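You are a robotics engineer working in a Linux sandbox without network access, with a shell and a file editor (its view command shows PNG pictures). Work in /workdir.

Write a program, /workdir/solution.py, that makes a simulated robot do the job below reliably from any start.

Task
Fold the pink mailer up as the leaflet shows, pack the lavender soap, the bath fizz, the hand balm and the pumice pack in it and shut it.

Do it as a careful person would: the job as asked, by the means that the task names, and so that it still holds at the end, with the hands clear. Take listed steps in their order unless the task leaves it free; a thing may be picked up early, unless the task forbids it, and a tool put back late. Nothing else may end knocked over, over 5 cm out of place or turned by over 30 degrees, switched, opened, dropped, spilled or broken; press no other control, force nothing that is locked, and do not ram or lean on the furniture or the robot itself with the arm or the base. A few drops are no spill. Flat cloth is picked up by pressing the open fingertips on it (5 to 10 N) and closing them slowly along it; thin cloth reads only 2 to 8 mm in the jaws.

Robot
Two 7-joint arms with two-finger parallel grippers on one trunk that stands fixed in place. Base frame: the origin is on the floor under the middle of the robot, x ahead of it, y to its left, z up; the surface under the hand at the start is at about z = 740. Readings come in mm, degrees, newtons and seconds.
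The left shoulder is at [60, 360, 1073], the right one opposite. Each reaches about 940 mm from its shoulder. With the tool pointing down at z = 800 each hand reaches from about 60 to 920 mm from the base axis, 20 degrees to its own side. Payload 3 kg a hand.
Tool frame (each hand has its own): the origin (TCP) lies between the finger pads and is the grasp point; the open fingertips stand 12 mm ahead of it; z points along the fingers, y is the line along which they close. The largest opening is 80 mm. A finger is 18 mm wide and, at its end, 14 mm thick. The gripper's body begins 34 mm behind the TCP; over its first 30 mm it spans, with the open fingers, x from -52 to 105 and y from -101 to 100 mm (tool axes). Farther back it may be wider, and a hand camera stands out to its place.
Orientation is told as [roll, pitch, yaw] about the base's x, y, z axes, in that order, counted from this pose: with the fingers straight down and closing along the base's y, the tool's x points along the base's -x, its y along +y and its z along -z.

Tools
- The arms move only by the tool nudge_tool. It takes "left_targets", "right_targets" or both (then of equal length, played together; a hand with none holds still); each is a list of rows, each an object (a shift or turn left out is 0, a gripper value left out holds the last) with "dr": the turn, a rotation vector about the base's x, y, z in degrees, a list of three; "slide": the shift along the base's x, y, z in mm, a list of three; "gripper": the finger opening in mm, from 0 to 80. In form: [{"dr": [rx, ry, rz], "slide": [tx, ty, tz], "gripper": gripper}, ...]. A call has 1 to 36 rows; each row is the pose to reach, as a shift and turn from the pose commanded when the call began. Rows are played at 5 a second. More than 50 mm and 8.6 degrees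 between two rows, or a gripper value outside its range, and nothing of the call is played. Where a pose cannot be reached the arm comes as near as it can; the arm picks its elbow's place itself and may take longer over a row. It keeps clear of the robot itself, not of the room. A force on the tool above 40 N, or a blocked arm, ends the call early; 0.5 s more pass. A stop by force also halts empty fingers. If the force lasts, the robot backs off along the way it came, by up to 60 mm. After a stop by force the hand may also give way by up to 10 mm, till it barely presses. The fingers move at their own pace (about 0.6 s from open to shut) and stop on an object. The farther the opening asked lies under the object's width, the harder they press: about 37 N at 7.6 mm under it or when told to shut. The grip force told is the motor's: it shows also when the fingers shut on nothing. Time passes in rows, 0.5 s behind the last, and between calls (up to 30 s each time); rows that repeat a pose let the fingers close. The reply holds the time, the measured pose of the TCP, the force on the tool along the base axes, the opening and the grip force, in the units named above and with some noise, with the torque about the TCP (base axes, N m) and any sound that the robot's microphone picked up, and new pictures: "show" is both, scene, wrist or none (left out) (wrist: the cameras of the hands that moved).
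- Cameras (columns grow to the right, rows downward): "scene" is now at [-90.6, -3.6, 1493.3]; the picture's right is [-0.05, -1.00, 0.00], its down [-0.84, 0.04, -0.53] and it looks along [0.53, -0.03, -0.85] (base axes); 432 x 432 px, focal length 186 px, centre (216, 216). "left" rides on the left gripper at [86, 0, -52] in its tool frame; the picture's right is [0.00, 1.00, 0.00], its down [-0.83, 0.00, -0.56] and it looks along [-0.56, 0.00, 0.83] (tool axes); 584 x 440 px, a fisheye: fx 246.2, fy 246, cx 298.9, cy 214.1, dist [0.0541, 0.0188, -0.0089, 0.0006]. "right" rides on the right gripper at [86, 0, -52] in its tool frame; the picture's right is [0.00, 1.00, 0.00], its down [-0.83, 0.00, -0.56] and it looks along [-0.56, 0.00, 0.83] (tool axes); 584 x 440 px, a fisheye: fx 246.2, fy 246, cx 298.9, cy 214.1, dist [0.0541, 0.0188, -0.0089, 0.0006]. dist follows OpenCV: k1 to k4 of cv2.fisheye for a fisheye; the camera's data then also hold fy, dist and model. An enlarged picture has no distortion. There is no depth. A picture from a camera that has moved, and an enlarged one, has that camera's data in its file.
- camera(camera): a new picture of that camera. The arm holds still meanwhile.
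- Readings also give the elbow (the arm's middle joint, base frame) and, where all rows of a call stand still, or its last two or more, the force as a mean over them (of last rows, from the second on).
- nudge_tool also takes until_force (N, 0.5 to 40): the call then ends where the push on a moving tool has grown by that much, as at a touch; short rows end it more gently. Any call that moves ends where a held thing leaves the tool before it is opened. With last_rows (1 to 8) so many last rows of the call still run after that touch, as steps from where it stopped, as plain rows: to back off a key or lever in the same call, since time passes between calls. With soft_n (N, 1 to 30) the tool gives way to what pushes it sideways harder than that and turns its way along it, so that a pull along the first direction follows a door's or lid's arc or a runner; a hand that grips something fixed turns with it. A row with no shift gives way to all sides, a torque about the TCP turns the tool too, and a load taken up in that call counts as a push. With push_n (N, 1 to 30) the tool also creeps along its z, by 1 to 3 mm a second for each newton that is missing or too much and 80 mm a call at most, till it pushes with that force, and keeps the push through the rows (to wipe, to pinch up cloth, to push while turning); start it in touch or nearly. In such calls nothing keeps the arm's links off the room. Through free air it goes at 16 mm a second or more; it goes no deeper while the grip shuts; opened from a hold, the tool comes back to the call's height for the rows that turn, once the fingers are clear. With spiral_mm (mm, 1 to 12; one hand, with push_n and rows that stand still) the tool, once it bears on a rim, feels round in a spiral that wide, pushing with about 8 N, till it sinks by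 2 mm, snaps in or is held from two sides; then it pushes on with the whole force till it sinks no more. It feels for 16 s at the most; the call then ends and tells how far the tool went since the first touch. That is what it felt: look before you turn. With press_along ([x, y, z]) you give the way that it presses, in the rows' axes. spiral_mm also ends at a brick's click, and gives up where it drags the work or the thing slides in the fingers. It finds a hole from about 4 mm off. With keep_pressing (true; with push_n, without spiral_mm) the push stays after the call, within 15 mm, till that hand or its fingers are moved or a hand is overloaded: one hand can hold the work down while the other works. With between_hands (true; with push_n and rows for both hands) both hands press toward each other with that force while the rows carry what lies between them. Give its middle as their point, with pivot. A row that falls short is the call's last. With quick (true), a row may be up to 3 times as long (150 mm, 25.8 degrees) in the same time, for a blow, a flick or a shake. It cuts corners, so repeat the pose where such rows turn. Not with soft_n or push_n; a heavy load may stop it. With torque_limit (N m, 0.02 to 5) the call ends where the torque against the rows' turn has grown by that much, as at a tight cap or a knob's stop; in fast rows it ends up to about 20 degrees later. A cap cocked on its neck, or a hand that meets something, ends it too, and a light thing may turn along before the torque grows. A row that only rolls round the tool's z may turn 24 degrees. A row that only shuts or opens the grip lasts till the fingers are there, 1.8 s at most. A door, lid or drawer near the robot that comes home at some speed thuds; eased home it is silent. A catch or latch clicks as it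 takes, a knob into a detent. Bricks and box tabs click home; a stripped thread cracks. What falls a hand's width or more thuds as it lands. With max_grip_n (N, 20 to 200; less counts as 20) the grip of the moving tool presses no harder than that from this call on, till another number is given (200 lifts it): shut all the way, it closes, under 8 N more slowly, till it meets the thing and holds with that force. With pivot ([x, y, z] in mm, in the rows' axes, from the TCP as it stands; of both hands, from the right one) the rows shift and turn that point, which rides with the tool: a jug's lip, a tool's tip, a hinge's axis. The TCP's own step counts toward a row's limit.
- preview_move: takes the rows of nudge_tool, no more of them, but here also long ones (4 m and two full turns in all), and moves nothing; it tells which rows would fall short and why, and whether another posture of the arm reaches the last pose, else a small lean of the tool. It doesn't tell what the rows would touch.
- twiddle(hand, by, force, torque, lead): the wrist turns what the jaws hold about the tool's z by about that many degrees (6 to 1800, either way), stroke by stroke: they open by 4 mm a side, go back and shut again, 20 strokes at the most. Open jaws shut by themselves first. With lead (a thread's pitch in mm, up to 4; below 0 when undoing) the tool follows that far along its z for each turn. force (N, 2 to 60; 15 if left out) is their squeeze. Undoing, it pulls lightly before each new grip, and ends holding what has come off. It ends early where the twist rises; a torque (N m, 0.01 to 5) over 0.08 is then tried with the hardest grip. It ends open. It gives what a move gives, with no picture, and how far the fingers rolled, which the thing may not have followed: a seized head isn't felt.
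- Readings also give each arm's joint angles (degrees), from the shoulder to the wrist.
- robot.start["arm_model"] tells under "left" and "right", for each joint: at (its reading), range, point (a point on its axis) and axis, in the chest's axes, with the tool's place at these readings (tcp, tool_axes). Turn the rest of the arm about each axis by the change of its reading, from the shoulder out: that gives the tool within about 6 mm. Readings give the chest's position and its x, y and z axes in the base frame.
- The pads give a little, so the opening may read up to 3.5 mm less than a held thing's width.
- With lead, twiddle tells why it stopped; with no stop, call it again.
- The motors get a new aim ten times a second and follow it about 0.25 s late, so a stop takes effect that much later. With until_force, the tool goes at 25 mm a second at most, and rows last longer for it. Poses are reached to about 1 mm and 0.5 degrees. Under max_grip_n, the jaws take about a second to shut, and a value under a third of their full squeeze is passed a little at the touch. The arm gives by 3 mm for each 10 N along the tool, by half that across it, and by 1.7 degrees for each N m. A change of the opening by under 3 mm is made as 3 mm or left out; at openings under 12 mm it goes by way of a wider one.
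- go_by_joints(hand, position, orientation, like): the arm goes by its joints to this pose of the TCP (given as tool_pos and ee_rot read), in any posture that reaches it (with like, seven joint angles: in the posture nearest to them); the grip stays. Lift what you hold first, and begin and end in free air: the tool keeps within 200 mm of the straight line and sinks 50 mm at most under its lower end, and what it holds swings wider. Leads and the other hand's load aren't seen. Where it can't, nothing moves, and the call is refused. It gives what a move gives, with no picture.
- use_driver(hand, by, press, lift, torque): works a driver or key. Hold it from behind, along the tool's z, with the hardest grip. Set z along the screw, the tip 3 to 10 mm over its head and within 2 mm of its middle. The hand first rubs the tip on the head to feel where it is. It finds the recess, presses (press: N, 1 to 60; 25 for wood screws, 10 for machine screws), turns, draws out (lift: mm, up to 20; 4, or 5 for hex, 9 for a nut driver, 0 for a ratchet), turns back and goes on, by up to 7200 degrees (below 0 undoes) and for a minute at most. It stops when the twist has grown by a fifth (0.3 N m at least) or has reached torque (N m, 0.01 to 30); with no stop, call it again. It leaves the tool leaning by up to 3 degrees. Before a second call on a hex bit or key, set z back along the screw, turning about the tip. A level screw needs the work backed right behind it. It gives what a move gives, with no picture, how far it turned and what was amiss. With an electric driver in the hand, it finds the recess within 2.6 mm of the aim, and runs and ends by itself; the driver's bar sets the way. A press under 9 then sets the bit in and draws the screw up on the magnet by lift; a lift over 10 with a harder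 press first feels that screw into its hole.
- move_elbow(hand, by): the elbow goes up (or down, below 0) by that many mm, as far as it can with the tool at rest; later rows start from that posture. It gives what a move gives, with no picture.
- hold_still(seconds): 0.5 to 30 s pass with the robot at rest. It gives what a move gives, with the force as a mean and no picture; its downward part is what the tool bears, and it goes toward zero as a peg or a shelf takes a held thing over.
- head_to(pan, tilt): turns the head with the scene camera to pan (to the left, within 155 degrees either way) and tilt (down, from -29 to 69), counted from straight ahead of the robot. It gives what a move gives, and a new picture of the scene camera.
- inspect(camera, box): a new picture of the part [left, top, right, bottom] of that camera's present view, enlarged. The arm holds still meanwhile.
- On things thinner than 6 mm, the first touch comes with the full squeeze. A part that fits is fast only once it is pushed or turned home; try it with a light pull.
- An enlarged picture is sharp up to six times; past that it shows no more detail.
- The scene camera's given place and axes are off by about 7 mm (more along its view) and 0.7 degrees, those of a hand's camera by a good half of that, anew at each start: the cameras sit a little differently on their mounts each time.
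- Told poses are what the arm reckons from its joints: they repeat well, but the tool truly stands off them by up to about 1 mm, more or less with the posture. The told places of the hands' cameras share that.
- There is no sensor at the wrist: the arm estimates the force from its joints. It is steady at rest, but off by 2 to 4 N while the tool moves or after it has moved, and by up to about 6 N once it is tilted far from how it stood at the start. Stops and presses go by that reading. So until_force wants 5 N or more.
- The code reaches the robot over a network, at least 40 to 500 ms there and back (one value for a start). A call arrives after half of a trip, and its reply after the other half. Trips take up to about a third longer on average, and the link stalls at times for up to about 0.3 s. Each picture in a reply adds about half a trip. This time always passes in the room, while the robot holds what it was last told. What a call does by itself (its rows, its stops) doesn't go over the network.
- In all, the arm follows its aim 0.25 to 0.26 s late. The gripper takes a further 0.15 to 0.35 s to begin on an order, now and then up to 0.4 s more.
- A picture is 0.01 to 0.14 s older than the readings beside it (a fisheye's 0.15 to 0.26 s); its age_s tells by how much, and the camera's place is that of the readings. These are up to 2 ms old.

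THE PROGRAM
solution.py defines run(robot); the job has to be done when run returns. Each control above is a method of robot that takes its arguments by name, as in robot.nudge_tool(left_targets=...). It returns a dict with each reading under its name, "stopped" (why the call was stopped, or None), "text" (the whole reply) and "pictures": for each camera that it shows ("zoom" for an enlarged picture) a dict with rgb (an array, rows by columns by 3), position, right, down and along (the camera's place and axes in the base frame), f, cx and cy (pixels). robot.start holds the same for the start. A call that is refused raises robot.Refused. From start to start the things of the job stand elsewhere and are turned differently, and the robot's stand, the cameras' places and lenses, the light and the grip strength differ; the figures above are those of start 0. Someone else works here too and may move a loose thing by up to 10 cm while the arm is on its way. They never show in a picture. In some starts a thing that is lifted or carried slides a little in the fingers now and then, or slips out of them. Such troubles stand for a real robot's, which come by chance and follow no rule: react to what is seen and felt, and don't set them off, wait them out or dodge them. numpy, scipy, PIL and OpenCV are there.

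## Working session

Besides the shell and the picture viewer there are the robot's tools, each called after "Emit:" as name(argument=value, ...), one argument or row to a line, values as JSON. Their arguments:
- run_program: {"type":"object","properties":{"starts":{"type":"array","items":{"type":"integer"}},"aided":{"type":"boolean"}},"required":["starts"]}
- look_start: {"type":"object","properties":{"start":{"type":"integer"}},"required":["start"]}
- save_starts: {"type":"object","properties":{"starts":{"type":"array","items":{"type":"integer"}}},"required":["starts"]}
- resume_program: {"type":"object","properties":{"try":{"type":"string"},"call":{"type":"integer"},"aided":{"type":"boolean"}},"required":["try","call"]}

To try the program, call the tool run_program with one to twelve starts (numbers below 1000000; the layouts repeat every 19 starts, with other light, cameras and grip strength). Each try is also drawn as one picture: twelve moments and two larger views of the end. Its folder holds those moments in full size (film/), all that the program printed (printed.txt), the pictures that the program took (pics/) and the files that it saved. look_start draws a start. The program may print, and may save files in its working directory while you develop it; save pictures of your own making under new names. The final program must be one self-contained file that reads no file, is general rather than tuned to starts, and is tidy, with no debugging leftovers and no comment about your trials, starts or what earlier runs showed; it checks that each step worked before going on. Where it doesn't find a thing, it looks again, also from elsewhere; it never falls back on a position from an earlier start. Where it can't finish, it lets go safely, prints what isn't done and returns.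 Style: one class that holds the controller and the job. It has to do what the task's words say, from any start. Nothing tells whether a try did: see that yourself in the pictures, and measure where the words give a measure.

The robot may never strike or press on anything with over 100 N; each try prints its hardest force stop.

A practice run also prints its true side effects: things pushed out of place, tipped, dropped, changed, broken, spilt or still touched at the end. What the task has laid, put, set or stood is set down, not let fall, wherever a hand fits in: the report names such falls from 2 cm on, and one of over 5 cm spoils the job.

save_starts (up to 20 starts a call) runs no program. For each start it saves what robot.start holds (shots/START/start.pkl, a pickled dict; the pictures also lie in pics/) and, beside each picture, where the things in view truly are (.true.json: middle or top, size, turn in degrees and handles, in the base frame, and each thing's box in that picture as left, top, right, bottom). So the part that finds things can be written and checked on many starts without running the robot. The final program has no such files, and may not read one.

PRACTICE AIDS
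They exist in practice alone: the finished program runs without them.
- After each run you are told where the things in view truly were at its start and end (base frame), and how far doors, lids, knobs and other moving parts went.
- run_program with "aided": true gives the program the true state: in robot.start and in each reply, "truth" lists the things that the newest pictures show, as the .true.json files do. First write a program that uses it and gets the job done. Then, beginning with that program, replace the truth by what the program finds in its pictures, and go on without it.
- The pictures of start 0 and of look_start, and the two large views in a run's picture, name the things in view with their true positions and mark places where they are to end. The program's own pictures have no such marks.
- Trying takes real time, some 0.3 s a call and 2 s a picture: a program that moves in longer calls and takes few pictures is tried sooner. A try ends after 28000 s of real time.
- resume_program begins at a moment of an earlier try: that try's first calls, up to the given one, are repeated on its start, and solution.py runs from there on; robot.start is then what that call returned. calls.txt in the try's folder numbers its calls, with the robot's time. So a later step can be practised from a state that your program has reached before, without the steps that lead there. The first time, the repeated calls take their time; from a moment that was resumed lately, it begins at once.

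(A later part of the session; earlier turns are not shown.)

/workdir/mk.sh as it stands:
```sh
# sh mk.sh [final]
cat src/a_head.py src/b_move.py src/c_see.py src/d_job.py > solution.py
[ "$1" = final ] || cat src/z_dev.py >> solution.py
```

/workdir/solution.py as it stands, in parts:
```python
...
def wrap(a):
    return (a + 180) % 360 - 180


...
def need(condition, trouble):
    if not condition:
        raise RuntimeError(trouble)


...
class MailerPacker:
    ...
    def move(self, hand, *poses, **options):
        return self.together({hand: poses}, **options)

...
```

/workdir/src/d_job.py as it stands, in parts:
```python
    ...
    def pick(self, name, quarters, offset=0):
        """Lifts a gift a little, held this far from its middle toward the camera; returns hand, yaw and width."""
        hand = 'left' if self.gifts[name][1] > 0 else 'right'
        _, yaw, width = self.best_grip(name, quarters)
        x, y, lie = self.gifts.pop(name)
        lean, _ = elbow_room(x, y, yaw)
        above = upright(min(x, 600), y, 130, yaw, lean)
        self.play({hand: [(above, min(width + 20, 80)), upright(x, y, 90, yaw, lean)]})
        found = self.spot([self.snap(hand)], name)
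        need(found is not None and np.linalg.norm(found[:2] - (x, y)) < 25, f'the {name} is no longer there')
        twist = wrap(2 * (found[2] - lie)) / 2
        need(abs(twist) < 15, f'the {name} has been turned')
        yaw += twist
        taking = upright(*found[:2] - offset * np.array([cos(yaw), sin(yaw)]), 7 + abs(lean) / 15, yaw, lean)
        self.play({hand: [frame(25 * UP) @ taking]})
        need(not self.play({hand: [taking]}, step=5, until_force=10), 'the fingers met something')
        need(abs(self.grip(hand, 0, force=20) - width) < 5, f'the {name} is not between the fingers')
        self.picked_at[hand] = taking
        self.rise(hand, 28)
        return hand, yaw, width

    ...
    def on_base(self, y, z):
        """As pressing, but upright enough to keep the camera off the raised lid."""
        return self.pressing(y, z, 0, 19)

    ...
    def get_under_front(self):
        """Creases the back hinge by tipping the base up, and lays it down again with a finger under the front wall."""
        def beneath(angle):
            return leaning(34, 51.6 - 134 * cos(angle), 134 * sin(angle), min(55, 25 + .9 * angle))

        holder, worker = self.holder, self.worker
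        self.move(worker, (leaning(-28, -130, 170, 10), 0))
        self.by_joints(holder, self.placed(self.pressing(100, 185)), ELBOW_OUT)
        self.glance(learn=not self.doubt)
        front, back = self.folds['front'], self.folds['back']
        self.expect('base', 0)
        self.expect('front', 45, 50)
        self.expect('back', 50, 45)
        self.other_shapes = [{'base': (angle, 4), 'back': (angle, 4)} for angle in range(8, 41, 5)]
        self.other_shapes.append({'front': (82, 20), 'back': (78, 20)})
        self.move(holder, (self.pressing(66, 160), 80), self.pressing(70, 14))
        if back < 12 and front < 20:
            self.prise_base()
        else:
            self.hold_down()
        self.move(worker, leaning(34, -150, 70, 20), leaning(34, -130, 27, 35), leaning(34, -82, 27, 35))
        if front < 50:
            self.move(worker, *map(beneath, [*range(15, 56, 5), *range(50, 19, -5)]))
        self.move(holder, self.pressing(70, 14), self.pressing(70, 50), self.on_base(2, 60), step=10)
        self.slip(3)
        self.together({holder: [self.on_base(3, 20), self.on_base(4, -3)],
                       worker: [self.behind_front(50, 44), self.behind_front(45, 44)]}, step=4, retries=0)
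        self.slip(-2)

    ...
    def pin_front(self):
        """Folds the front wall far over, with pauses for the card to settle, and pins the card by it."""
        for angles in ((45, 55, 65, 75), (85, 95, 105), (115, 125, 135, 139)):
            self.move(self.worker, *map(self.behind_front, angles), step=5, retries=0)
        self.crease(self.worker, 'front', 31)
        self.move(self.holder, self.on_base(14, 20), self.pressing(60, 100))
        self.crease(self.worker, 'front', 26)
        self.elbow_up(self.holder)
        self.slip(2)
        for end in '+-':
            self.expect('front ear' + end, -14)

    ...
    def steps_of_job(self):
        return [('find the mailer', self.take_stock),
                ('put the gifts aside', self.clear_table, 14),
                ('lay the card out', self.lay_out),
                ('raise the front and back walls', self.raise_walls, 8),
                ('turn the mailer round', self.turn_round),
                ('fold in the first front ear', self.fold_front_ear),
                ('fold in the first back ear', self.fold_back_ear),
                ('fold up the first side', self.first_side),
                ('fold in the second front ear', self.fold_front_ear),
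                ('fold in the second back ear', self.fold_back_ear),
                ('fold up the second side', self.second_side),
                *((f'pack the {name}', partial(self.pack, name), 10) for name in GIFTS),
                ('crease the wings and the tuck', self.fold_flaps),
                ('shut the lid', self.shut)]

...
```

```bash
cd /workdir && sed -n 1,40p runs/099_start71/log.txt | grep -E "spot|pick:|FAILED|edge" | cut -c1-150; echo; grep -h -B4 -A12 "FAILED.*met something" runs/096*/log.txt runs/08[13]*/log.txt | grep -E "spot|pick:|FAILED" | cut -c1-120 | head -40; grep -h -B5 "FAILED.*gifts aside.*not between" runs/09[69]*/log.txt | cut -c1-130
```

```text
edge 294.0 leaflet [796 -228 766 203]
  spot pumice pack [518 -482 12] true[515 -481 749 13 0]
  spot lavender soap [445 367 156] true[444 363 749 -24 0]
  spot bath fizz [521 152 16] true[522 152 749 16 0]
  spot hand balm [396 -272 124] true[381 -276 749 -27 0]
 19 t19 pick:792 L[367 379 89.8] F[-1 2 0] w64.0 box[-0 1 0 -0]  
  spot lavender soap [446 365 156] true[444 363 749 -24 0]
 21 t21 pick:799 L[365 377 32.0] F[1 1 -1] w64.0 box[-0 1 0 -0]  
 22 t22 pick:800 L[365 377 18.3] F[3 2 0] w64.0 box[-0 1 0 -0]  NOTE stopped in row 5 (left hand): the force on the tool passed its limit at 40 N (the
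!! FAILED put the gifts aside RuntimeError('the fingers met something')
  spot lavender soap [436 308 154] true[435 306 749 -26 0]
 36 t34 pick:792 L[222 200 90.5] F[1 1 0] w60.1 box[-0 1 0 -0]  
  spot bath fizz [523 154 16] true[522 152 749 16 0]
 38 t35 pick:799 L[224 201 32.2] F[-1 1 -0] w60.1 box[-0 1 0 -0]  
 39 t37 pick:800 L[224 200 6.5] F[0 1 -1] w60.1 box[-0 1 0 -0]  
 40 t39 pick:801 L[224 200 6.6] F[0 1 -1] w38.8 box[-0 1 0 -0]  
 41 t40 pick:803 L[225 200 34.3] F[-0 1 -4] w38.8 box[-0 1 0 -0]  
 45 t47 pick:792 R[-204 89 90.3] F[1 2 1] w50.0 box[-0 1 0 -0]  
  spot hand balm [382 -277 153] true[381 -276 749 -27 0]

 37 t44 pick:792 L[-228 -91 90.8] F[-0 -1 -0] w63.7 box[0 -1 0 -0]  
  spot lavender soap [389 218 143] true[384 219 749 143 0]
 39 t46 pick:799 L[-225 -88 32.1] F[-0 -0 0] w63.7 box[0 -1 0 -0]  
 40 t48 pick:800 L[-225 -88 18.4] F[1 -1 2] w63.7 box[0 -1 0 -0]  TOUCH
!! FAILED put the gifts aside RuntimeError('the fingers met something')
  spot lavender soap [404 293 143] true[402 291 749 144 0]
 57 t62 pick:792 L[-298 -70 89.9] F[0 0 1] w63.7 box[0 -1 0 -0]  
215 t365 pick:780 L[473 70 90.3] F[-1 -0 0] w64.4 box[-1 -2 0 -0] li=-5 
  spot lavender soap [519 471 180] true[517 470 749 180 0]
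217 t366 pick:787 L[474 61 32.7] F[-0 1 -0] w64.4 box[-1 -2 0 -0] li=-5 
218 t368 pick:788 L[473 61 18.0] F[-1 0 0] w64.4 box[-1 -2 0 -0]  TOUCH
!! FAILED pack the lavender soap RuntimeError('the fingers met something')
  spot lavender soap [543 417 179] true[544 416 749 178 0]
232 t378 pick:780 L[420 94 91.0] F[-1 0 1] w64.0 box[-1 -2 0 -0]  
  spot lavender soap [547 417 178] true[544 416 749 178 0]
234 t380 pick:787 L[421 89 32.9] F[-1 1 -0] w64.0 box[-1 -2 0 -0]  
 37 t41 pick:780 R[-233 254 91.0] F[0 -1 0] w49.9 box[0 1 0 0]  
  spot hand balm [517 -259 18] true[515 -260 749 18 0]
 39 t42 pick:787 R[-230 251 32.6] F[0 -1 -0] w49.9 box[0 1 0 0]  
 40 t44 pick:788 R[-230 250 18.1] F[1 -1 0] w49.9 box[0 1 0 0]  TOUCH
!! FAILED put the gifts aside RuntimeError('the fingers met something')
  spot hand balm [491 -323 15] true[492 -320 749 15 0]
 57 t59 pick:780 L[400 54 89.7] F[-0 0 2] w64.0 box[0 1 0 0]  
 19 t22 pick:792 R[205 131 90.2] F[-1 0 2] w50.1 box[-0 0 0 -0]  
  spot hand balm [555 -238 6] true[554 -239 749 6 0]
 21 t23 pick:799 R[207 130 32.1] F[1 0 0] w50.1 box[-0 0 0 -0]  
 22 t25 pick:800 R[207 131 6.8] F[0 -0 2] w50.1 box[-0 0 0 -0]  
 23 t28 pick:801 R[207 131 6.8] F[0 2 3] w0.0 box[-0 0 0 -0]  
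!! FAILED put the gifts aside RuntimeError('the hand balm is not between the fingers')
--
 51 t52 pick:792 L[-228 -169 89.7] F[1 2 -1] w63.9 box[-1 0 0 -0]  
  spot lavender soap [397 350 57] true[398 348 749 56 0]
 53 t53 pick:799 L[-229 -170 32.6] F[-1 1 1] w63.9 box[-1 0 0 -0]  
 54 t54 pick:800 L[-229 -170 7.5] F[1 -0 0] w63.9 box[-1 0 0 -0]  
 55 t57 pick:801 L[-229 -170 7.6] F[1 -0 0] w0.0 box[-1 0 0 -0]  
!! FAILED put the gifts aside RuntimeError('the lavender soap is not between the fingers')
```

```bash
cd /workdir && python3 - <<'E'
p='src/d_job.py'; s=open(p).read()
old='''        need(found is not None and np.linalg.norm(found[:2] - (x, y)) < 25, f'the {name} is no longer there')
        twist = wrap(2 * (found[2] - lie)) / 2
        need(abs(twist) < 15, f'the {name} has been turned')
'''
new='''        need(found is not None, f'the {name} is no longer there')
        twist = wrap(2 * (found[2] - lie)) / 2
        if np.linalg.norm(found[:2] - (x, y)) > 25 or abs(twist) > 15:
            self.gifts[name] = found
            raise RuntimeError(f'the {name} needs another grip')
'''
assert old in s; s=s.replace(old,new)
s=s.replace("self.on_base(4, -3)]","self.on_base(4, -4.5)]")
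s=s.replace("self.raise_walls, 8)","self.raise_walls, 10)")
open(p,'w').write(s)
E
sh mk.sh && python3 dev/mock.py 2>&1 | tail -4; sh mk.sh final; awk 'length>120' solution.py | wc -l; python3 -m pyflakes solution.py 2>&1 | head; python3 -c "import ast;ast.parse(open('solution.py').read())"; diff dev/solution_090.py solution.py; cp solution.py dev/solution_100.py; rm -rf dev/src_100; cp -r src dev/src_100
```

```text
Could not shut the lid: the lid is not down
Not done: shut the lid
t=713
mock: 405 calls, 713 s
0
python3.13: No module named pyflakes
540c540
<         """Finds the mailer anywhere on the table by its pink outline in the scene camera."""
---
>         """Finds the mailer anywhere on the table, in any likely shape, by its pink outline in the scene camera."""
544c544,545
<         for yaw in range(-180, 180, 4):
---
>         for shape, yaw in itertools.product([{}] + self.other_shapes, range(-180, 180, 4)):
>             folds = {**self.folds, **{name: angle for name, (angle, _) in shape.items()}}
546c547
<             for M, (_, outline, _) in zip(unfold((*self.place[:2], yaw), self.folds), PANELS.values()):
---
>             for M, (_, outline, _) in zip(unfold((*self.place[:2], yaw), folds), PANELS.values()):
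683,684c684,685
<         least = .55 if learn else .48
<         if self.place.any() and self.fit(28, least, learn):
---
>         least, last = .55 if learn else .48, self.place
>         if last.any() and self.fit(28, least, learn):
690a692
>             self.place = last
792c794
<         need(found is not None and np.linalg.norm(found[:2] - (x, y)) < 25, f'the {name} is no longer there')
---
>         need(found is not None, f'the {name} is no longer there')
794c796,798
<         need(abs(twist) < 15, f'the {name} has been turned')
---
>         if np.linalg.norm(found[:2] - (x, y)) > 25 or abs(twist) > 15:
>             self.gifts[name] = found
>             raise RuntimeError(f'the {name} needs another grip')
932c936
<     def pressing(y, z, yaw=6):
---
>     def pressing(y, z, yaw=6, tilt=26):
934c938,942
<         return about((-10, y, 0), UP, yaw) @ leaning(-10, y, z, 26, -1, (0, 0, 12))
---
>         return about((-10, y, 0), UP, yaw) @ leaning(-10, y, z, tilt, -1, (0, 0, 12))
> 
>     def on_base(self, y, z):
>         """As pressing, but upright enough to keep the camera off the raised lid."""
>         return self.pressing(y, z, 0, 19)
978a987
>         self.other_shapes.append({'front': (82, 20), 'back': (78, 20)})
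987c996
<         self.move(holder, self.pressing(70, 14), self.pressing(70, 50), self.pressing(2, 60, 0), step=10)
---
>         self.move(holder, self.pressing(70, 14), self.pressing(70, 50), self.on_base(2, 60), step=10)
989c998
<         self.together({holder: [self.pressing(3, 20, 0), self.pressing(4, 1.7, 0)],
---
>         self.together({holder: [self.on_base(3, 20), self.on_base(4, -4.5)],
1007c1016
<         self.move(self.holder, self.pressing(14, 20, 0), self.pressing(60, 100))
---
>         self.move(self.holder, self.on_base(14, 20), self.pressing(60, 100))
1356c1365
<                 ('raise the front and back walls', self.raise_walls, 8),
---
>                 ('raise the front and back walls', self.raise_walls, 10),
```

```bash
cd /workdir && python3 - <<'E'
p='src/d_job.py'; s=open(p).read()
old='''        """Folds the front wall far over, with pauses for the card to settle, and pins the card by it."""
        for angles in ((45, 55, 65, 75), (85, 95, 105), (115, 125, 135, 139)):
            self.move(self.worker, *map(self.behind_front, angles), step=5, retries=0)
'''
new='''        """Folds the front wall far over, and pins the card by it."""
        self.move(self.worker, *map(self.behind_front, [*range(45, 136, 10), 139]), step=5, retries=0)
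'''
assert old in s; open(p,'w').write(s.replace(old,new))
E
sh mk.sh && python3 dev/mock.py 2>&1 | tail -2; sh mk.sh final; awk 'length>120' solution.py | wc -l; cp solution.py dev/solution_100.py; rm -rf dev/src_100; cp -r src dev/src_100; tail -3 solution.py
```

```text
t=711
mock: 403 calls, 711 s
0

def run(robot):
    MailerPacker(robot).run()
```

Emit:
run_program(
  starts=[112,113,114,115,116,117,118,119,120,121,122,123],
)

```text
start 112: the program ran to its end; ended at 570 s after 316 calls; force stops 0; side effects: none; picture: runs/100_start112/film.png
truly, at the start (base frame, mm): pink mailer middle [539.0, 59.0, 741.0], turned -73.0 degrees; lavender soap middle [577.0, 303.0, 749.0], turned -66.0 degrees; pink mailer inside top [543.0, 61.0, 743.0], turned -73.0 degrees; bath fizz middle [675.0, 341.0, 749.0], turned -29.0 degrees; hand balm middle [400.0, -323.0, 749.0], turned 164.0 degrees; pumice pack middle [597.0, -352.0, 749.0], turned -80.0 degrees; pink mailer left wall top middle [492.0, 212.0, 741.0], turned to -0.0 degrees (shut 90.0, open 0.0); pink mailer left inner wall middle [482.0, 242.0, 741.0], turned to -0.0 degrees (shut 90.0, open 0.0); pink mailer left outer wall middle [501.0, 181.0, 741.0], turned to -0.0 degrees (shut 90.0, open 0.0); pink mailer left back ear middle [580.0, 195.0, 741.0], turned to 0.0 degrees (shut 90.0, open 0.0); pink mailer left front ear middle [429.0, 148.0, 741.0], turned to -0.0 degrees (shut 90.0, open 0.0); pink mailer left lid wing middle [660.0, 210.0, 741.0], turned to 0.0 degrees (shut 90.0, open 0.0); pink mailer back wall middle [616.0, 83.0, 741.0], turned to -0.0 degrees (shut 90.0, open 0.0); pink mailer right inner wall middle [597.0, -123.0, 741.0], turned to -0.0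 degrees (shut 90.0, open 0.0); pink mailer front wall middle [463.0, 35.0, 741.0], turned to 0.0 degrees (shut 90.0, open 0.0); pink mailer right wall top middle [587.0, -93.0, 741.0], turned to -0.0 degrees (shut 90.0, open 0.0)
truly, at the end (base frame, mm): pink mailer middle [477.0, -2.0, 741.0], turned -89.0 degrees; pink mailer right wall top middle [478.0, -97.0, 799.0], turned to 90.6 degrees (shut 90.0, open 0.0); pink mailer left wall top middle [475.0, 94.0, 799.0], turned to 90.5 degrees (shut 90.0, open 0.0); pink mailer right outer wall middle [478.0, -100.0, 771.0], turned to 89.5 degrees (shut 90.0, open 0.0); pink mailer right front ear middle [449.0, -97.0, 769.0], turned to 89.4 degrees (shut 90.0, open 0.0); pink mailer left outer wall middle [475.0, 97.0, 771.0], turned to 89.5 degrees (shut 90.0, open 0.0); pink mailer right inner wall middle [478.0, -93.0, 771.0], turned to 88.7 degrees (shut 90.0, open 0.0); pink mailer left inner wall middle [475.0, 90.0, 771.0], turned to 88.8 degrees (shut 90.0, open 0.0); pink mailer right lid wing middle [479.0, -84.0, 777.0], turned to 103.3 degrees (shut 90.0, open 0.0); pink mailer left lid wing middle [476.0, 82.0, 776.0], turned to 98.7 degrees (shut 90.0, open 0.0); pink mailer lid middle [477.0, -1.0, 797.0], turned to 91.5 degrees (shut 90.0, open 0.0); pink mailer front wall middle [425.0, -2.0, 770.0], turned to 89.3 degrees (shut 90.0, open 0.0); pink mailer tuck flap middle [428.0, -2.0, 769.0], turned to 88.1 degrees (shut 90.0, open 0.0); pink mailer back wall middle [528.0, -1.0, 771.0], turned to 91.2 degrees (shut 90.0, open 0.0)
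truly, parts that move: pink mailer left wall top turns from 90 (shut) to 0 (open) degrees: -0 at the start, -0 to 99 on the way, 90.5 at the end; pink mailer left inner wall turns from 90 (shut) to 0 (open) degrees: -0 at the start, -0 to 109.6 on the way, 88.8 at the end; pink mailer left outer wall turns from 90 (shut) to 0 (open) degrees: -0 at the start, -0 to 90.4 on the way, 89.5 at the end; pink mailer left back ear turns from 90 (shut) to 0 (open) degrees: 0 at the start, -4.3 to 145.9 on the way, 89.5 at the end; pink mailer left front ear turns from 90 (shut) to 0 (open) degrees: -0 at the start, -32.7 to 163.5 on the way, 89.4 at the end; pink mailer left lid wing turns from 90 (shut) to 0 (open) degrees: 0 at the start, -1 to 170.6 on the way, 98.7 at the end; pink mailer back wall turns from 90 (shut) to 0 (open) degrees: -0 at the start, -0 to 137.6 on the way, 91.2 at the end; pink mailer right inner wall turns from 90 (shut) to 0 (open) degrees: -0 at the start, -0 to 108.4 on the way, 88.7 at the end
The mailer is folded, packed and shut.

start 113: the program ran to its end; ended at 528 s after 333 calls; force stops 0; side effects: none; picture: runs/100_start113/film.png
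truly, at the start (base frame, mm): pink mailer middle [392.0, 55.0, 741.0], turned -88.0 degrees; lavender soap middle [319.0, 347.0, 749.0], turned 176.0 degrees; pink mailer inside top [396.0, 55.0, 743.0], turned -88.0 degrees; bath fizz middle [529.0, 337.0, 749.0], turned -158.0 degrees; hand balm middle [563.0, -224.0, 749.0], turned -36.0 degrees; pumice pack middle [533.0, -314.0, 749.0], turned 79.0 degrees; pink mailer right lid wing middle [556.0, -47.0, 741.0], turned to 0.0 degrees (shut 90.0, open 0.0); pink mailer right back ear middle [476.0, -59.0, 741.0], turned to 0.0 degrees (shut 90.0, open 0.0); mailer leaflet middle [796.0, 32.0, 873.0], turned -76.0 degrees; pink mailer right inner wall middle [400.0, -137.0, 741.0], turned to -0.0 degrees (shut 90.0, open 0.0); pink mailer right wall top middle [399.0, -105.0, 741.0], turned to -0.0 degrees (shut 90.0, open 0.0); pink mailer left lid wing middle [547.0, 169.0, 741.0], turned to 0.0 degrees (shut 90.0, open 0.0); pink mailer left back ear middle [466.0, 175.0, 741.0], turned to 0.0 degrees (shut 90.0, open 0.0); pink mailer tuck flap middle [626.0, 65.0, 741.0], turned to -0.0 degrees (shut 90.0, open 0.0); pink mailer lid middle [551.0, 61.0, 741.0], turned to -0.0 degrees (shut 90.0, open 0.0); pink mailer right outer wall middle [397.0, -73.0, 741.0], turned to -0.0 degrees (shut 90.0, open 0.0)
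truly, at the end (base frame, mm): pink mailer middle [476.0, 1.0, 741.0], turned -89.0 degrees; pink mailer left wall top middle [475.0, 96.0, 800.0], turned to 90.2 degrees (shut 90.0, open 0.0); pink mailer right wall top middle [477.0, -94.0, 799.0], turned to 90.8 degrees (shut 90.0, open 0.0); pink mailer left outer wall middle [475.0, 100.0, 771.0], turned to 89.5 degrees (shut 90.0, open 0.0); pink mailer right outer wall middle [477.0, -97.0, 771.0], turned to 89.5 degrees (shut 90.0, open 0.0); pink mailer left inner wall middle [475.0, 93.0, 771.0], turned to 89.1 degrees (shut 90.0, open 0.0); pink mailer left lid wing middle [477.0, 85.0, 776.0], turned to 97.8 degrees (shut 90.0, open 0.0); pink mailer right inner wall middle [477.0, -90.0, 771.0], turned to 88.5 degrees (shut 90.0, open 0.0); pink mailer right lid wing middle [478.0, -81.0, 777.0], turned to 103.3 degrees (shut 90.0, open 0.0); pink mailer lid middle [477.0, 1.0, 797.0], turned to 91.5 degrees (shut 90.0, open 0.0); pink mailer front wall middle [424.0, 1.0, 770.0], turned to 89.2 degrees (shut 90.0, open 0.0); pink mailer tuck flap middle [427.0, 1.0, 769.0], turned to 88.0 degrees (shut 90.0, open 0.0); pink mailer back wall middle [527.0, 2.0, 771.0], turned to 91.2 degrees (shut 90.0, open 0.0)
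truly, parts that move: pink mailer right lid wing turns from 90 (shut) to 0 (open) degrees: 0 at the start, 0 to 172 on the way, 103.3 at the end; pink mailer right back ear turns from 90 (shut) to 0 (open) degrees: 0 at the start, -12.3 to 149.8 on the way, 89.5 at the end; pink mailer right inner wall turns from 90 (shut) to 0 (open) degrees: -0 at the start, -0 to 107.2 on the way, 88.5 at the end; pink mailer right wall top turns from 90 (shut) to 0 (open) degrees: -0 at the start, -0 to 98.9 on the way, 90.8 at the end; pink mailer left lid wing turns from 90 (shut) to 0 (open) degrees: 0 at the start, -0.8 to 172 on the way, 97.8 at the end; pink mailer left back ear turns from 90 (shut) to 0 (open) degrees: 0 at the start, -0.7 to 147.3 on the way, 89.5 at the end; pink mailer tuck flap turns from 90 (shut) to 0 (open) degrees: -0 at the start, -0.3 to 114.4 on the way, 88 at the end; pink mailer lid turns from 90 (shut) to 0 (open) degrees: -0 at the start, -30 to 91.5 on the way, 91.5 at the end
Could not put the gifts aside: the fingers met something
The mailer is folded, packed and shut.

start 114: the program ran to its end; ended at 626 s after 342 calls; force stops 0; side effects: none; picture: runs/100_start114/film.png
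truly, at the start (base frame, mm): pink mailer middle [569.0, 51.0, 741.0], turned 107.0 degrees; lavender soap middle [646.0, 360.0, 749.0], turned -19.0 degrees; pink mailer inside top [565.0, 50.0, 743.0], turned 107.0 degrees; bath fizz middle [756.0, 259.0, 749.0], turned -115.0 degrees; hand balm middle [773.0, -296.0, 749.0], turned -80.0 degrees; pumice pack middle [549.0, -321.0, 749.0], turned 126.0 degrees; pink mailer left inner wall middle [626.0, -132.0, 741.0], turned to -0.0 degrees (shut 90.0, open 0.0); pink mailer left wall top middle [616.0, -102.0, 741.0], turned to -0.0 degrees (shut 90.0, open 0.0); pink mailer left back ear middle [528.0, -85.0, 741.0], turned to 0.0 degrees (shut 90.0, open 0.0); pink mailer left outer wall middle [607.0, -71.0, 741.0], turned to -0.0 degrees (shut 90.0, open 0.0); pink mailer left lid wing middle [449.0, -100.0, 741.0], turned to 0.0 degrees (shut 90.0, open 0.0); pink mailer right inner wall middle [511.0, 233.0, 741.0], turned to 0.0 degrees (shut 90.0, open 0.0); pink mailer left front ear middle [679.0, -37.0, 741.0], turned to -0.0 degrees (shut 90.0, open 0.0); pink mailer right wall top middle [521.0, 203.0, 741.0], turned to -0.0 degrees (shut 90.0, open 0.0); pink mailer right outer wall middle [530.0, 173.0, 741.0], turned to -0.0 degrees (shut 90.0, open 0.0); pink mailer right front ear middle [609.0, 187.0, 741.0], turned to -0.0 degrees (shut 90.0, open 0.0)
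truly, at the end (base frame, mm): pink mailer middle [475.0, 5.0, 741.0], turned -89.0 degrees; pink mailer left wall top middle [474.0, 100.0, 800.0], turned to 90.1 degrees (shut 90.0, open 0.0); pink mailer right wall top middle [476.0, -91.0, 800.0], turned to 90.4 degrees (shut 90.0, open 0.0); pink mailer left outer wall middle [474.0, 103.0, 771.0], turned to 89.5 degrees (shut 90.0, open 0.0); pink mailer left inner wall middle [474.0, 96.0, 771.0], turned to 89.2 degrees (shut 90.0, open 0.0); pink mailer left lid wing middle [475.0, 89.0, 776.0], turned to 98.0 degrees (shut 90.0, open 0.0); pink mailer right outer wall middle [476.0, -94.0, 771.0], turned to 89.5 degrees (shut 90.0, open 0.0); pink mailer right front ear middle [446.0, -91.0, 769.0], turned to 89.4 degrees (shut 90.0, open 0.0); pink mailer right inner wall middle [476.0, -87.0, 771.0], turned to 88.9 degrees (shut 90.0, open 0.0); pink mailer right lid wing middle [477.0, -78.0, 777.0], turned to 103.3 degrees (shut 90.0, open 0.0); pink mailer lid middle [475.0, 5.0, 797.0], turned to 91.5 degrees (shut 90.0, open 0.0); pink mailer front wall middle [423.0, 4.0, 770.0], turned to 89.3 degrees (shut 90.0, open 0.0); pink mailer tuck flap middle [426.0, 4.0, 769.0], turned to 88.1 degrees (shut 90.0, open 0.0); pink mailer back wall middle [525.0, 5.0, 771.0], turned to 91.2 degrees (shut 90.0, open 0.0)
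truly, parts that move: pink mailer left inner wall turns from 90 (shut) to 0 (open) degrees: -0 at the start, -0 to 110.4 on the way, 89.2 at the end; pink mailer left wall top turns from 90 (shut) to 0 (open) degrees: -0 at the start, -0 to 99 on the way, 90.1 at the end; pink mailer left back ear turns from 90 (shut) to 0 (open) degrees: 0 at the start, -9 to 152.6 on the way, 89.5 at the end; pink mailer left outer wall turns from 90 (shut) to 0 (open) degrees: -0 at the start, -0 to 90.4 on the way, 89.5 at the end; pink mailer left lid wing turns from 90 (shut) to 0 (open) degrees: 0 at the start, -0.1 to 170.2 on the way, 98 at the end; pink mailer right inner wall turns from 90 (shut) to 0 (open) degrees: 0 at the start, 0 to 105 on the way, 88.9 at the end; pink mailer left front ear turns from 90 (shut) to 0 (open) degrees: -0 at the start, -32.9 to 163.5 on the way, 89.4 at the end; pink mailer right wall top turns from 90 (shut) to 0 (open) degrees: -0 at the start, -0 to 99.1 on the way, 90.4 at the end
Could not put the gifts aside: the lavender soap is not between the fingers
Could not pack the bath fizz: stopped in row 4 (left hand): the held thing left the tool; the commanded pose is now the measured one
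The mailer is folded, packed and shut.

start 115: the program ran to its end; ended at 720 s after 331 calls; force stops 1, the hardest at 40 N; side effects: none; picture: runs/100_start115/film.png
truly, at the start (base frame, mm): pink mailer middle [458.0, -13.0, 741.0], turned -99.0 degrees; lavender soap middle [377.0, 383.0, 749.0], turned 70.0 degrees; pink mailer inside top [462.0, -14.0, 743.0], turned -99.0 degrees; bath fizz middle [613.0, 409.0, 749.0], turned -116.0 degrees; hand balm middle [554.0, -239.0, 749.0], turned 6.0 degrees; pumice pack middle [454.0, -289.0, 749.0], turned 140.0 degrees; pink mailer right lid wing middle [599.0, -145.0, 741.0], turned to 0.0 degrees (shut 90.0, open 0.0); mailer leaflet middle [810.0, -121.0, 873.0], turned -110.0 degrees; pink mailer right back ear middle [518.0, -142.0, 741.0], turned to 0.0 degrees (shut 90.0, open 0.0); pink mailer left inner wall middle [488.0, 176.0, 741.0], turned to -0.0 degrees (shut 90.0, open 0.0); pink mailer left wall top middle [483.0, 145.0, 741.0], turned to -0.0 degrees (shut 90.0, open 0.0); pink mailer right inner wall middle [428.0, -202.0, 741.0], turned to -0.0 degrees (shut 90.0, open 0.0); pink mailer right wall top middle [433.0, -171.0, 741.0], turned to -0.0 degrees (shut 90.0, open 0.0); pink mailer left outer wall middle [478.0, 113.0, 741.0], turned to -0.0 degrees (shut 90.0, open 0.0); pink mailer tuck flap middle [690.0, -50.0, 741.0], turned to -0.0 degrees (shut 90.0, open 0.0); pink mailer right outer wall middle [438.0, -139.0, 741.0], turned to -0.0 degrees (shut 90.0, open 0.0)
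truly, at the end (base frame, mm): pink mailer middle [477.0, 4.0, 741.0], turned -91.0 degrees; pink mailer left wall top middle [478.0, 99.0, 800.0], turned to 90.1 degrees (shut 90.0, open 0.0); pink mailer right wall top middle [476.0, -92.0, 800.0], turned to 90.1 degrees (shut 90.0, open 0.0); pink mailer left outer wall middle [478.0, 102.0, 771.0], turned to 89.5 degrees (shut 90.0, open 0.0); pink mailer left inner wall middle [478.0, 95.0, 771.0], turned to 89.2 degrees (shut 90.0, open 0.0); pink mailer right outer wall middle [476.0, -95.0, 771.0], turned to 89.5 degrees (shut 90.0, open 0.0); pink mailer left lid wing middle [479.0, 87.0, 776.0], turned to 99.1 degrees (shut 90.0, open 0.0); pink mailer right inner wall middle [476.0, -88.0, 771.0], turned to 89.2 degrees (shut 90.0, open 0.0); pink mailer right lid wing middle [477.0, -78.0, 777.0], turned to 103.3 degrees (shut 90.0, open 0.0); pink mailer lid middle [477.0, 4.0, 797.0], turned to 91.5 degrees (shut 90.0, open 0.0); pink mailer front wall middle [425.0, 4.0, 770.0], turned to 89.3 degrees (shut 90.0, open 0.0); pink mailer tuck flap middle [428.0, 4.0, 769.0], turned to 88.1 degrees (shut 90.0, open 0.0); pink mailer back wall middle [528.0, 3.0, 771.0], turned to 91.2 degrees (shut 90.0, open 0.0)
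truly, parts that move: pink mailer right lid wing turns from 90 (shut) to 0 (open) degrees: 0 at the start, -1.2 to 172 on the way, 103.3 at the end; pink mailer right back ear turns from 90 (shut) to 0 (open) degrees: 0 at the start, -0.7 to 147.5 on the way, 89.5 at the end; pink mailer left inner wall turns from 90 (shut) to 0 (open) degrees: -0 at the start, -0 to 110.6 on the way, 89.2 at the end; pink mailer left wall top turns from 90 (shut) to 0 (open) degrees: -0 at the start, -0 to 98.9 on the way, 90.1 at the end; pink mailer right inner wall turns from 90 (shut) to 0 (open) degrees: -0 at the start, -0 to 110.8 on the way, 89.2 at the end; pink mailer right wall top turns from 90 (shut) to 0 (open) degrees: -0 at the start, -0 to 99 on the way, 90.1 at the end; pink mailer left outer wall turns from 90 (shut) to 0 (open) degrees: -0 at the start, -0 to 90.5 on the way, 89.5 at the end; pink mailer tuck flap turns from 90 (shut) to 0 (open) degrees: -0 at the start, -0 to 114.6 on the way, 88.1 at the end
Could not raise the front and back walls: stopped in row 18 (right hand): the force on the tool passed its limit at 40 N (the readings are from after the stop); the commanded pose is now the measured one
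The mailer is folded, packed and shut.

start 116: the program ran to its end; ended at 522 s after 314 calls; force stops 0; side effects: none; picture: runs/100_start116/film.png
truly, at the start (base frame, mm): pink mailer middle [485.0, 48.0, 741.0], turned 122.0 degrees; lavender soap middle [521.0, 231.0, 749.0], turned 129.0 degrees; pink mailer inside top [482.0, 46.0, 743.0], turned 122.0 degrees; bath fizz middle [457.0, 378.0, 749.0], turned 69.0 degrees; hand balm middle [441.0, -362.0, 749.0], turned -98.0 degrees; pumice pack middle [623.0, -234.0, 749.0], turned -143.0 degrees; pink mailer right front ear middle [490.0, 189.0, 741.0], turned to -0.0 degrees (shut 90.0, open 0.0); pink mailer left inner wall middle [587.0, -114.0, 741.0], turned to -0.0 degrees (shut 90.0, open 0.0); pink mailer left wall top middle [570.0, -87.0, 741.0], turned to -0.0 degrees (shut 90.0, open 0.0); pink mailer right outer wall middle [418.0, 156.0, 741.0], turned to -0.0 degrees (shut 90.0, open 0.0); pink mailer right wall top middle [400.0, 183.0, 741.0], turned to -0.0 degrees (shut 90.0, open 0.0); mailer leaflet middle [872.0, -142.0, 873.0], turned -106.0 degrees; pink mailer right inner wall middle [384.0, 210.0, 741.0], turned to 0.0 degrees (shut 90.0, open 0.0); pink mailer front wall middle [553.0, 91.0, 741.0], turned to 0.0 degrees (shut 90.0, open 0.0); pink mailer left outer wall middle [553.0, -60.0, 741.0], turned to -0.0 degrees (shut 90.0, open 0.0); pink mailer left front ear middle [615.0, -9.0, 741.0], turned to -0.0 degrees (shut 90.0, open 0.0)
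truly, at the end (base frame, mm): pink mailer middle [480.0, 3.0, 741.0], turned -89.0 degrees; pink mailer left wall top middle [479.0, 98.0, 800.0], turned to 90.1 degrees (shut 90.0, open 0.0); pink mailer right wall top middle [481.0, -92.0, 799.0], turned to 90.5 degrees (shut 90.0, open 0.0); pink mailer left outer wall middle [479.0, 101.0, 771.0], turned to 89.5 degrees (shut 90.0, open 0.0); pink mailer left inner wall middle [479.0, 94.0, 771.0], turned to 89.1 degrees (shut 90.0, open 0.0); pink mailer right outer wall middle [481.0, -96.0, 771.0], turned to 89.5 degrees (shut 90.0, open 0.0); pink mailer left lid wing middle [480.0, 87.0, 776.0], turned to 98.4 degrees (shut 90.0, open 0.0); pink mailer right inner wall middle [480.0, -89.0, 771.0], turned to 88.7 degrees (shut 90.0, open 0.0); pink mailer right lid wing middle [481.0, -79.0, 777.0], turned to 103.3 degrees (shut 90.0, open 0.0); pink mailer lid middle [480.0, 3.0, 797.0], turned to 91.5 degrees (shut 90.0, open 0.0); pink mailer front wall middle [428.0, 2.0, 770.0], turned to 89.2 degrees (shut 90.0, open 0.0); pink mailer tuck flap middle [431.0, 2.0, 769.0], turned to 88.1 degrees (shut 90.0, open 0.0); pink mailer back wall middle [531.0, 3.0, 771.0], turned to 91.2 degrees (shut 90.0, open 0.0)
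truly, parts that move: pink mailer right front ear turns from 90 (shut) to 0 (open) degrees: -0 at the start, -33.6 to 161.6 on the way, 89.4 at the end; pink mailer left inner wall turns from 90 (shut) to 0 (open) degrees: -0 at the start, -0 to 109.6 on the way, 89.1 at the end; pink mailer left wall top turns from 90 (shut) to 0 (open) degrees: -0 at the start, -0 to 99 on the way, 90.1 at the end; pink mailer right outer wall turns from 90 (shut) to 0 (open) degrees: -0 at the start, -0 to 90.4 on the way, 89.5 at the end; pink mailer right wall top turns from 90 (shut) to 0 (open) degrees: -0 at the start, -0 to 99 on the way, 90.5 at the end; pink mailer right inner wall turns from 90 (shut) to 0 (open) degrees: 0 at the start, 0 to 109.8 on the way, 88.7 at the end; pink mailer front wall turns from 90 (shut) to 0 (open) degrees: 0 at the start, 0 to 149.7 on the way, 89.2 at the end; pink mailer left outer wall turns from 90 (shut) to 0 (open) degrees: -0 at the start, -0 to 90.4 on the way, 89.5 at the end
The mailer is folded, packed and shut.

start 117: the program ran to its end; ended at 677 s after 345 calls; force stops 0; side effects: none; picture: runs/100_start117/film.png
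truly, at the start (base frame, mm): pink mailer middle [475.0, -19.0, 741.0], turned -60.0 degrees; lavender soap middle [646.0, 329.0, 749.0], turned 72.0 degrees; pink mailer inside top [479.0, -17.0, 743.0], turned -60.0 degrees; bath fizz middle [508.0, 276.0, 749.0], turned 3.0 degrees; hand balm middle [452.0, -504.0, 749.0], turned 120.0 degrees; pumice pack middle [798.0, -175.0, 749.0], turned -60.0 degrees; pink mailer left lid wing middle [561.0, 154.0, 741.0], turned to 0.0 degrees (shut 90.0, open 0.0); pink mailer left back ear middle [486.0, 123.0, 741.0], turned to 0.0 degrees (shut 90.0, open 0.0); pink mailer left outer wall middle [412.0, 92.0, 741.0], turned to -0.0 degrees (shut 90.0, open 0.0); pink mailer left wall top middle [396.0, 120.0, 741.0], turned to -0.0 degrees (shut 90.0, open 0.0); pink mailer left inner wall middle [381.0, 148.0, 741.0], turned to -0.0 degrees (shut 90.0, open 0.0); pink mailer lid middle [614.0, 60.0, 741.0], turned to -0.0 degrees (shut 90.0, open 0.0); pink mailer back wall middle [546.0, 21.0, 741.0], turned to -0.0 degrees (shut 90.0, open 0.0); pink mailer right inner wall middle [570.0, -185.0, 741.0], turned to -0.0 degrees (shut 90.0, open 0.0); pink mailer right wall top middle [555.0, -157.0, 741.0], turned to -0.0 degrees (shut 90.0, open 0.0); pink mailer tuck flap middle [679.0, 98.0, 741.0], turned to -0.0 degrees (shut 90.0, open 0.0)
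truly, at the end (base frame, mm): pink mailer middle [474.0, 2.0, 741.0], turned -91.0 degrees; pink mailer left wall top middle [475.0, 98.0, 800.0], turned to 89.9 degrees (shut 90.0, open 0.0); pink mailer right wall top middle [472.0, -93.0, 800.0], turned to 90.5 degrees (shut 90.0, open 0.0); pink mailer left outer wall middle [476.0, 101.0, 771.0], turned to 89.5 degrees (shut 90.0, open 0.0); pink mailer right outer wall middle [472.0, -96.0, 771.0], turned to 89.5 degrees (shut 90.0, open 0.0); pink mailer right front ear middle [442.0, -92.0, 769.0], turned to 89.4 degrees (shut 90.0, open 0.0); pink mailer left inner wall middle [475.0, 94.0, 771.0], turned to 89.4 degrees (shut 90.0, open 0.0); pink mailer left lid wing middle [476.0, 86.0, 776.0], turned to 98.0 degrees (shut 90.0, open 0.0); pink mailer right inner wall middle [472.0, -89.0, 771.0], turned to 88.8 degrees (shut 90.0, open 0.0); pink mailer right lid wing middle [473.0, -80.0, 777.0], turned to 103.3 degrees (shut 90.0, open 0.0); pink mailer lid middle [474.0, 2.0, 797.0], turned to 91.5 degrees (shut 90.0, open 0.0); pink mailer front wall middle [422.0, 3.0, 770.0], turned to 89.3 degrees (shut 90.0, open 0.0); pink mailer tuck flap middle [425.0, 3.0, 769.0], turned to 88.1 degrees (shut 90.0, open 0.0); pink mailer back wall middle [525.0, 1.0, 771.0], turned to 91.2 degrees (shut 90.0, open 0.0)
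truly, parts that move: pink mailer left lid wing turns from 90 (shut) to 0 (open) degrees: 0 at the start, -0.7 to 170.5 on the way, 98 at the end; pink mailer left back ear turns from 90 (shut) to 0 (open) degrees: 0 at the start, -0.9 to 146.1 on the way, 89.5 at the end; pink mailer left outer wall turns from 90 (shut) to 0 (open) degrees: -0 at the start, -0 to 90.5 on the way, 89.5 at the end; pink mailer left wall top turns from 90 (shut) to 0 (open) degrees: -0 at the start, -0 to 99.1 on the way, 89.9 at the end; pink mailer left inner wall turns from 90 (shut) to 0 (open) degrees: -0 at the start, -0 to 110.3 on the way, 89.4 at the end; pink mailer lid turns from 90 (shut) to 0 (open) degrees: -0 at the start, -25.2 to 91.5 on the way, 91.5 at the end; pink mailer back wall turns from 90 (shut) to 0 (open) degrees: -0 at the start, -0 to 138.2 on the way, 91.2 at the end; pink mailer right inner wall turns from 90 (shut) to 0 (open) degrees: -0 at the start, -0 to 108.1 on the way, 88.8 at the end
Could not pack the hand balm: stopped in row 6 (right hand): the held thing left the tool; the commanded pose is now the measured one
Could not pack the pumice pack: stopped in row 12 (right hand): the held thing left the tool; the commanded pose is now the measured one
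The mailer is folded, packed and shut.

start 118: the program ran to its end; ended at 537 s after 316 calls; force stops 0; side effects: none; picture: runs/100_start118/film.png
truly, at the start (base frame, mm): pink mailer middle [485.0, 14.0, 741.0], turned -156.0 degrees; lavender soap middle [299.0, 138.0, 749.0], turned -132.0 degrees; pink mailer inside top [487.0, 11.0, 743.0], turned -156.0 degrees; bath fizz middle [472.0, 236.0, 749.0], turned 18.0 degrees; hand balm middle [330.0, -294.0, 749.0], turned 99.0 degrees; pumice pack middle [457.0, -311.0, 749.0], turned -98.0 degrees; pink mailer left front ear middle [561.0, 134.0, 741.0], turned to -0.0 degrees (shut 90.0, open 0.0); pink mailer right lid wing middle [450.0, -176.0, 741.0], turned to 0.0 degrees (shut 90.0, open 0.0); pink mailer left inner wall middle [660.0, 91.0, 741.0], turned to -0.0 degrees (shut 90.0, open 0.0); pink mailer left wall top middle [631.0, 78.0, 741.0], turned to -0.0 degrees (shut 90.0, open 0.0); pink mailer tuck flap middle [579.0, -201.0, 741.0], turned to -0.0 degrees (shut 90.0, open 0.0); pink mailer left outer wall middle [602.0, 65.0, 741.0], turned to -0.0 degrees (shut 90.0, open 0.0); pink mailer lid middle [549.0, -132.0, 741.0], turned to -0.0 degrees (shut 90.0, open 0.0); pink mailer right back ear middle [409.0, -105.0, 741.0], turned to 0.0 degrees (shut 90.0, open 0.0); pink mailer left back ear middle [624.0, -11.0, 741.0], turned to 0.0 degrees (shut 90.0, open 0.0); pink mailer front wall middle [453.0, 88.0, 741.0], turned to 0.0 degrees (shut 90.0, open 0.0)
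truly, at the end (base frame, mm): pink mailer middle [473.0, 2.0, 741.0], turned -88.0 degrees; pink mailer left wall top middle [470.0, 97.0, 800.0], turned to 89.9 degrees (shut 90.0, open 0.0); pink mailer right wall top middle [477.0, -93.0, 800.0], turned to 90.1 degrees (shut 90.0, open 0.0); pink mailer left outer wall middle [470.0, 101.0, 771.0], turned to 89.5 degrees (shut 90.0, open 0.0); pink mailer right outer wall middle [477.0, -96.0, 771.0], turned to 89.5 degrees (shut 90.0, open 0.0); pink mailer left inner wall middle [470.0, 94.0, 771.0], turned to 89.4 degrees (shut 90.0, open 0.0); pink mailer left lid wing middle [472.0, 86.0, 776.0], turned to 98.8 degrees (shut 90.0, open 0.0); pink mailer right inner wall middle [476.0, -89.0, 771.0], turned to 89.2 degrees (shut 90.0, open 0.0); pink mailer right lid wing middle [477.0, -80.0, 777.0], turned to 103.3 degrees (shut 90.0, open 0.0); pink mailer lid middle [474.0, 2.0, 797.0], turned to 91.5 degrees (shut 90.0, open 0.0); pink mailer front wall middle [421.0, 1.0, 770.0], turned to 89.3 degrees (shut 90.0, open 0.0); pink mailer tuck flap middle [424.0, 1.0, 769.0], turned to 88.0 degrees (shut 90.0, open 0.0); pink mailer back wall middle [524.0, 4.0, 771.0], turned to 91.2 degrees (shut 90.0, open 0.0)
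truly, parts that move: pink mailer left front ear turns from 90 (shut) to 0 (open) degrees: -0 at the start, -33.3 to 165.3 on the way, 89.4 at the end; pink mailer right lid wing turns from 90 (shut) to 0 (open) degrees: 0 at the start, -1.5 to 172 on the way, 103.3 at the end; pink mailer left inner wall turns from 90 (shut) to 0 (open) degrees: -0 at the start, -0 to 110.4 on the way, 89.4 at the end; pink mailer left wall top turns from 90 (shut) to 0 (open) degrees: -0 at the start, -0 to 99.1 on the way, 89.9 at the end; pink mailer tuck flap turns from 90 (shut) to 0 (open) degrees: -0 at the start, -0.2 to 115.8 on the way, 88 at the end; pink mailer left outer wall turns from 90 (shut) to 0 (open) degrees: -0 at the start, -0 to 90.5 on the way, 89.5 at the end; pink mailer lid turns from 90 (shut) to 0 (open) degrees: -0 at the start, -26.3 to 91.5 on the way, 91.5 at the end; pink mailer right back ear turns from 90 (shut) to 0 (open) degrees: 0 at the start, -0.8 to 145.4 on the way, 89.5 at the end
The mailer is folded, packed and shut.

start 119: the program ran to its end; ended at 629 s after 321 calls; force stops 1, the hardest at 40 N; side effects: none; picture: runs/100_start119/film.png
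truly, at the start (base frame, mm): pink mailer middle [631.0, 36.0, 741.0], turned 66.0 degrees; lavender soap middle [552.0, 272.0, 749.0], turned -159.0 degrees; pink mailer inside top [627.0, 38.0, 743.0], turned 66.0 degrees; bath fizz middle [445.0, 353.0, 749.0], turned -60.0 degrees; hand balm middle [511.0, -295.0, 749.0], turned 135.0 degrees; pumice pack middle [424.0, -102.0, 749.0], turned 116.0 degrees; pink mailer left inner wall middle [552.0, -138.0, 741.0], turned to -0.0 degrees (shut 90.0, open 0.0); pink mailer left wall top middle [565.0, -110.0, 741.0], turned to -0.0 degrees (shut 90.0, open 0.0); pink mailer left outer wall middle [579.0, -80.0, 741.0], turned to -0.0 degrees (shut 90.0, open 0.0); pink mailer right lid wing middle [530.0, 200.0, 741.0], turned to 0.0 degrees (shut 90.0, open 0.0); pink mailer left front ear middle [655.0, -104.0, 741.0], turned to -0.0 degrees (shut 90.0, open 0.0); pink mailer left back ear middle [511.0, -38.0, 741.0], turned to 0.0 degrees (shut 90.0, open 0.0); pink mailer tuck flap middle [417.0, 133.0, 741.0], turned to -0.0 degrees (shut 90.0, open 0.0); pink mailer right back ear middle [607.0, 176.0, 741.0], turned to 0.0 degrees (shut 90.0, open 0.0); pink mailer lid middle [486.0, 102.0, 741.0], turned to -0.0 degrees (shut 90.0, open 0.0); pink mailer back wall middle [558.0, 69.0, 741.0], turned to -0.0 degrees (shut 90.0, open 0.0)
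truly, at the end (base frame, mm): pink mailer middle [481.0, 3.0, 741.0], turned -91.0 degrees; pink mailer left wall top middle [483.0, 98.0, 800.0], turned to 90.3 degrees (shut 90.0, open 0.0); pink mailer right wall top middle [478.0, -92.0, 800.0], turned to 89.8 degrees (shut 90.0, open 0.0); pink mailer left outer wall middle [483.0, 101.0, 771.0], turned to 89.5 degrees (shut 90.0, open 0.0); pink mailer left inner wall middle [483.0, 94.0, 771.0], turned to 89.0 degrees (shut 90.0, open 0.0); pink mailer right outer wall middle [478.0, -96.0, 771.0], turned to 89.5 degrees (shut 90.0, open 0.0); pink mailer right front ear middle [449.0, -92.0, 769.0], turned to 89.4 degrees (shut 90.0, open 0.0); pink mailer left lid wing middle [484.0, 86.0, 776.0], turned to 99.3 degrees (shut 90.0, open 0.0); pink mailer right inner wall middle [479.0, -89.0, 771.0], turned to 89.5 degrees (shut 90.0, open 0.0); pink mailer right lid wing middle [480.0, -79.0, 777.0], turned to 103.3 degrees (shut 90.0, open 0.0); pink mailer lid middle [481.0, 3.0, 797.0], turned to 91.5 degrees (shut 90.0, open 0.0); pink mailer front wall middle [429.0, 4.0, 770.0], turned to 89.2 degrees (shut 90.0, open 0.0); pink mailer tuck flap middle [432.0, 4.0, 769.0], turned to 88.1 degrees (shut 90.0, open 0.0); pink mailer back wall middle [532.0, 2.0, 771.0], turned to 91.2 degrees (shut 90.0, open 0.0)
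truly, parts that move: pink mailer left inner wall turns from 90 (shut) to 0 (open) degrees: -0 at the start, -0 to 106.3 on the way, 89 at the end; pink mailer left wall top turns from 90 (shut) to 0 (open) degrees: -0 at the start, -0 to 99.2 on the way, 90.3 at the end; pink mailer left outer wall turns from 90 (shut) to 0 (open) degrees: -0 at the start, -0 to 90.4 on the way, 89.5 at the end; pink mailer right lid wing turns from 90 (shut) to 0 (open) degrees: 0 at the start, 0 to 172 on the way, 103.3 at the end; pink mailer left front ear turns from 90 (shut) to 0 (open) degrees: -0 at the start, -34.5 to 163.3 on the way, 89.4 at the end; pink mailer left back ear turns from 90 (shut) to 0 (open) degrees: 0 at the start, -10.7 to 146.2 on the way, 89.5 at the end; pink mailer tuck flap turns from 90 (shut) to 0 (open) degrees: -0 at the start, -0 to 111.5 on the way, 88.1 at the end; pink mailer right back ear turns from 90 (shut) to 0 (open) degrees: 0 at the start, -10.7 to 150.2 on the way, 89.5 at the end
The mailer is folded, packed and shut.

start 120: the program ran to its end; ended at 529 s after 314 calls; force stops 0; side effects: none; picture: runs/100_start120/film.png
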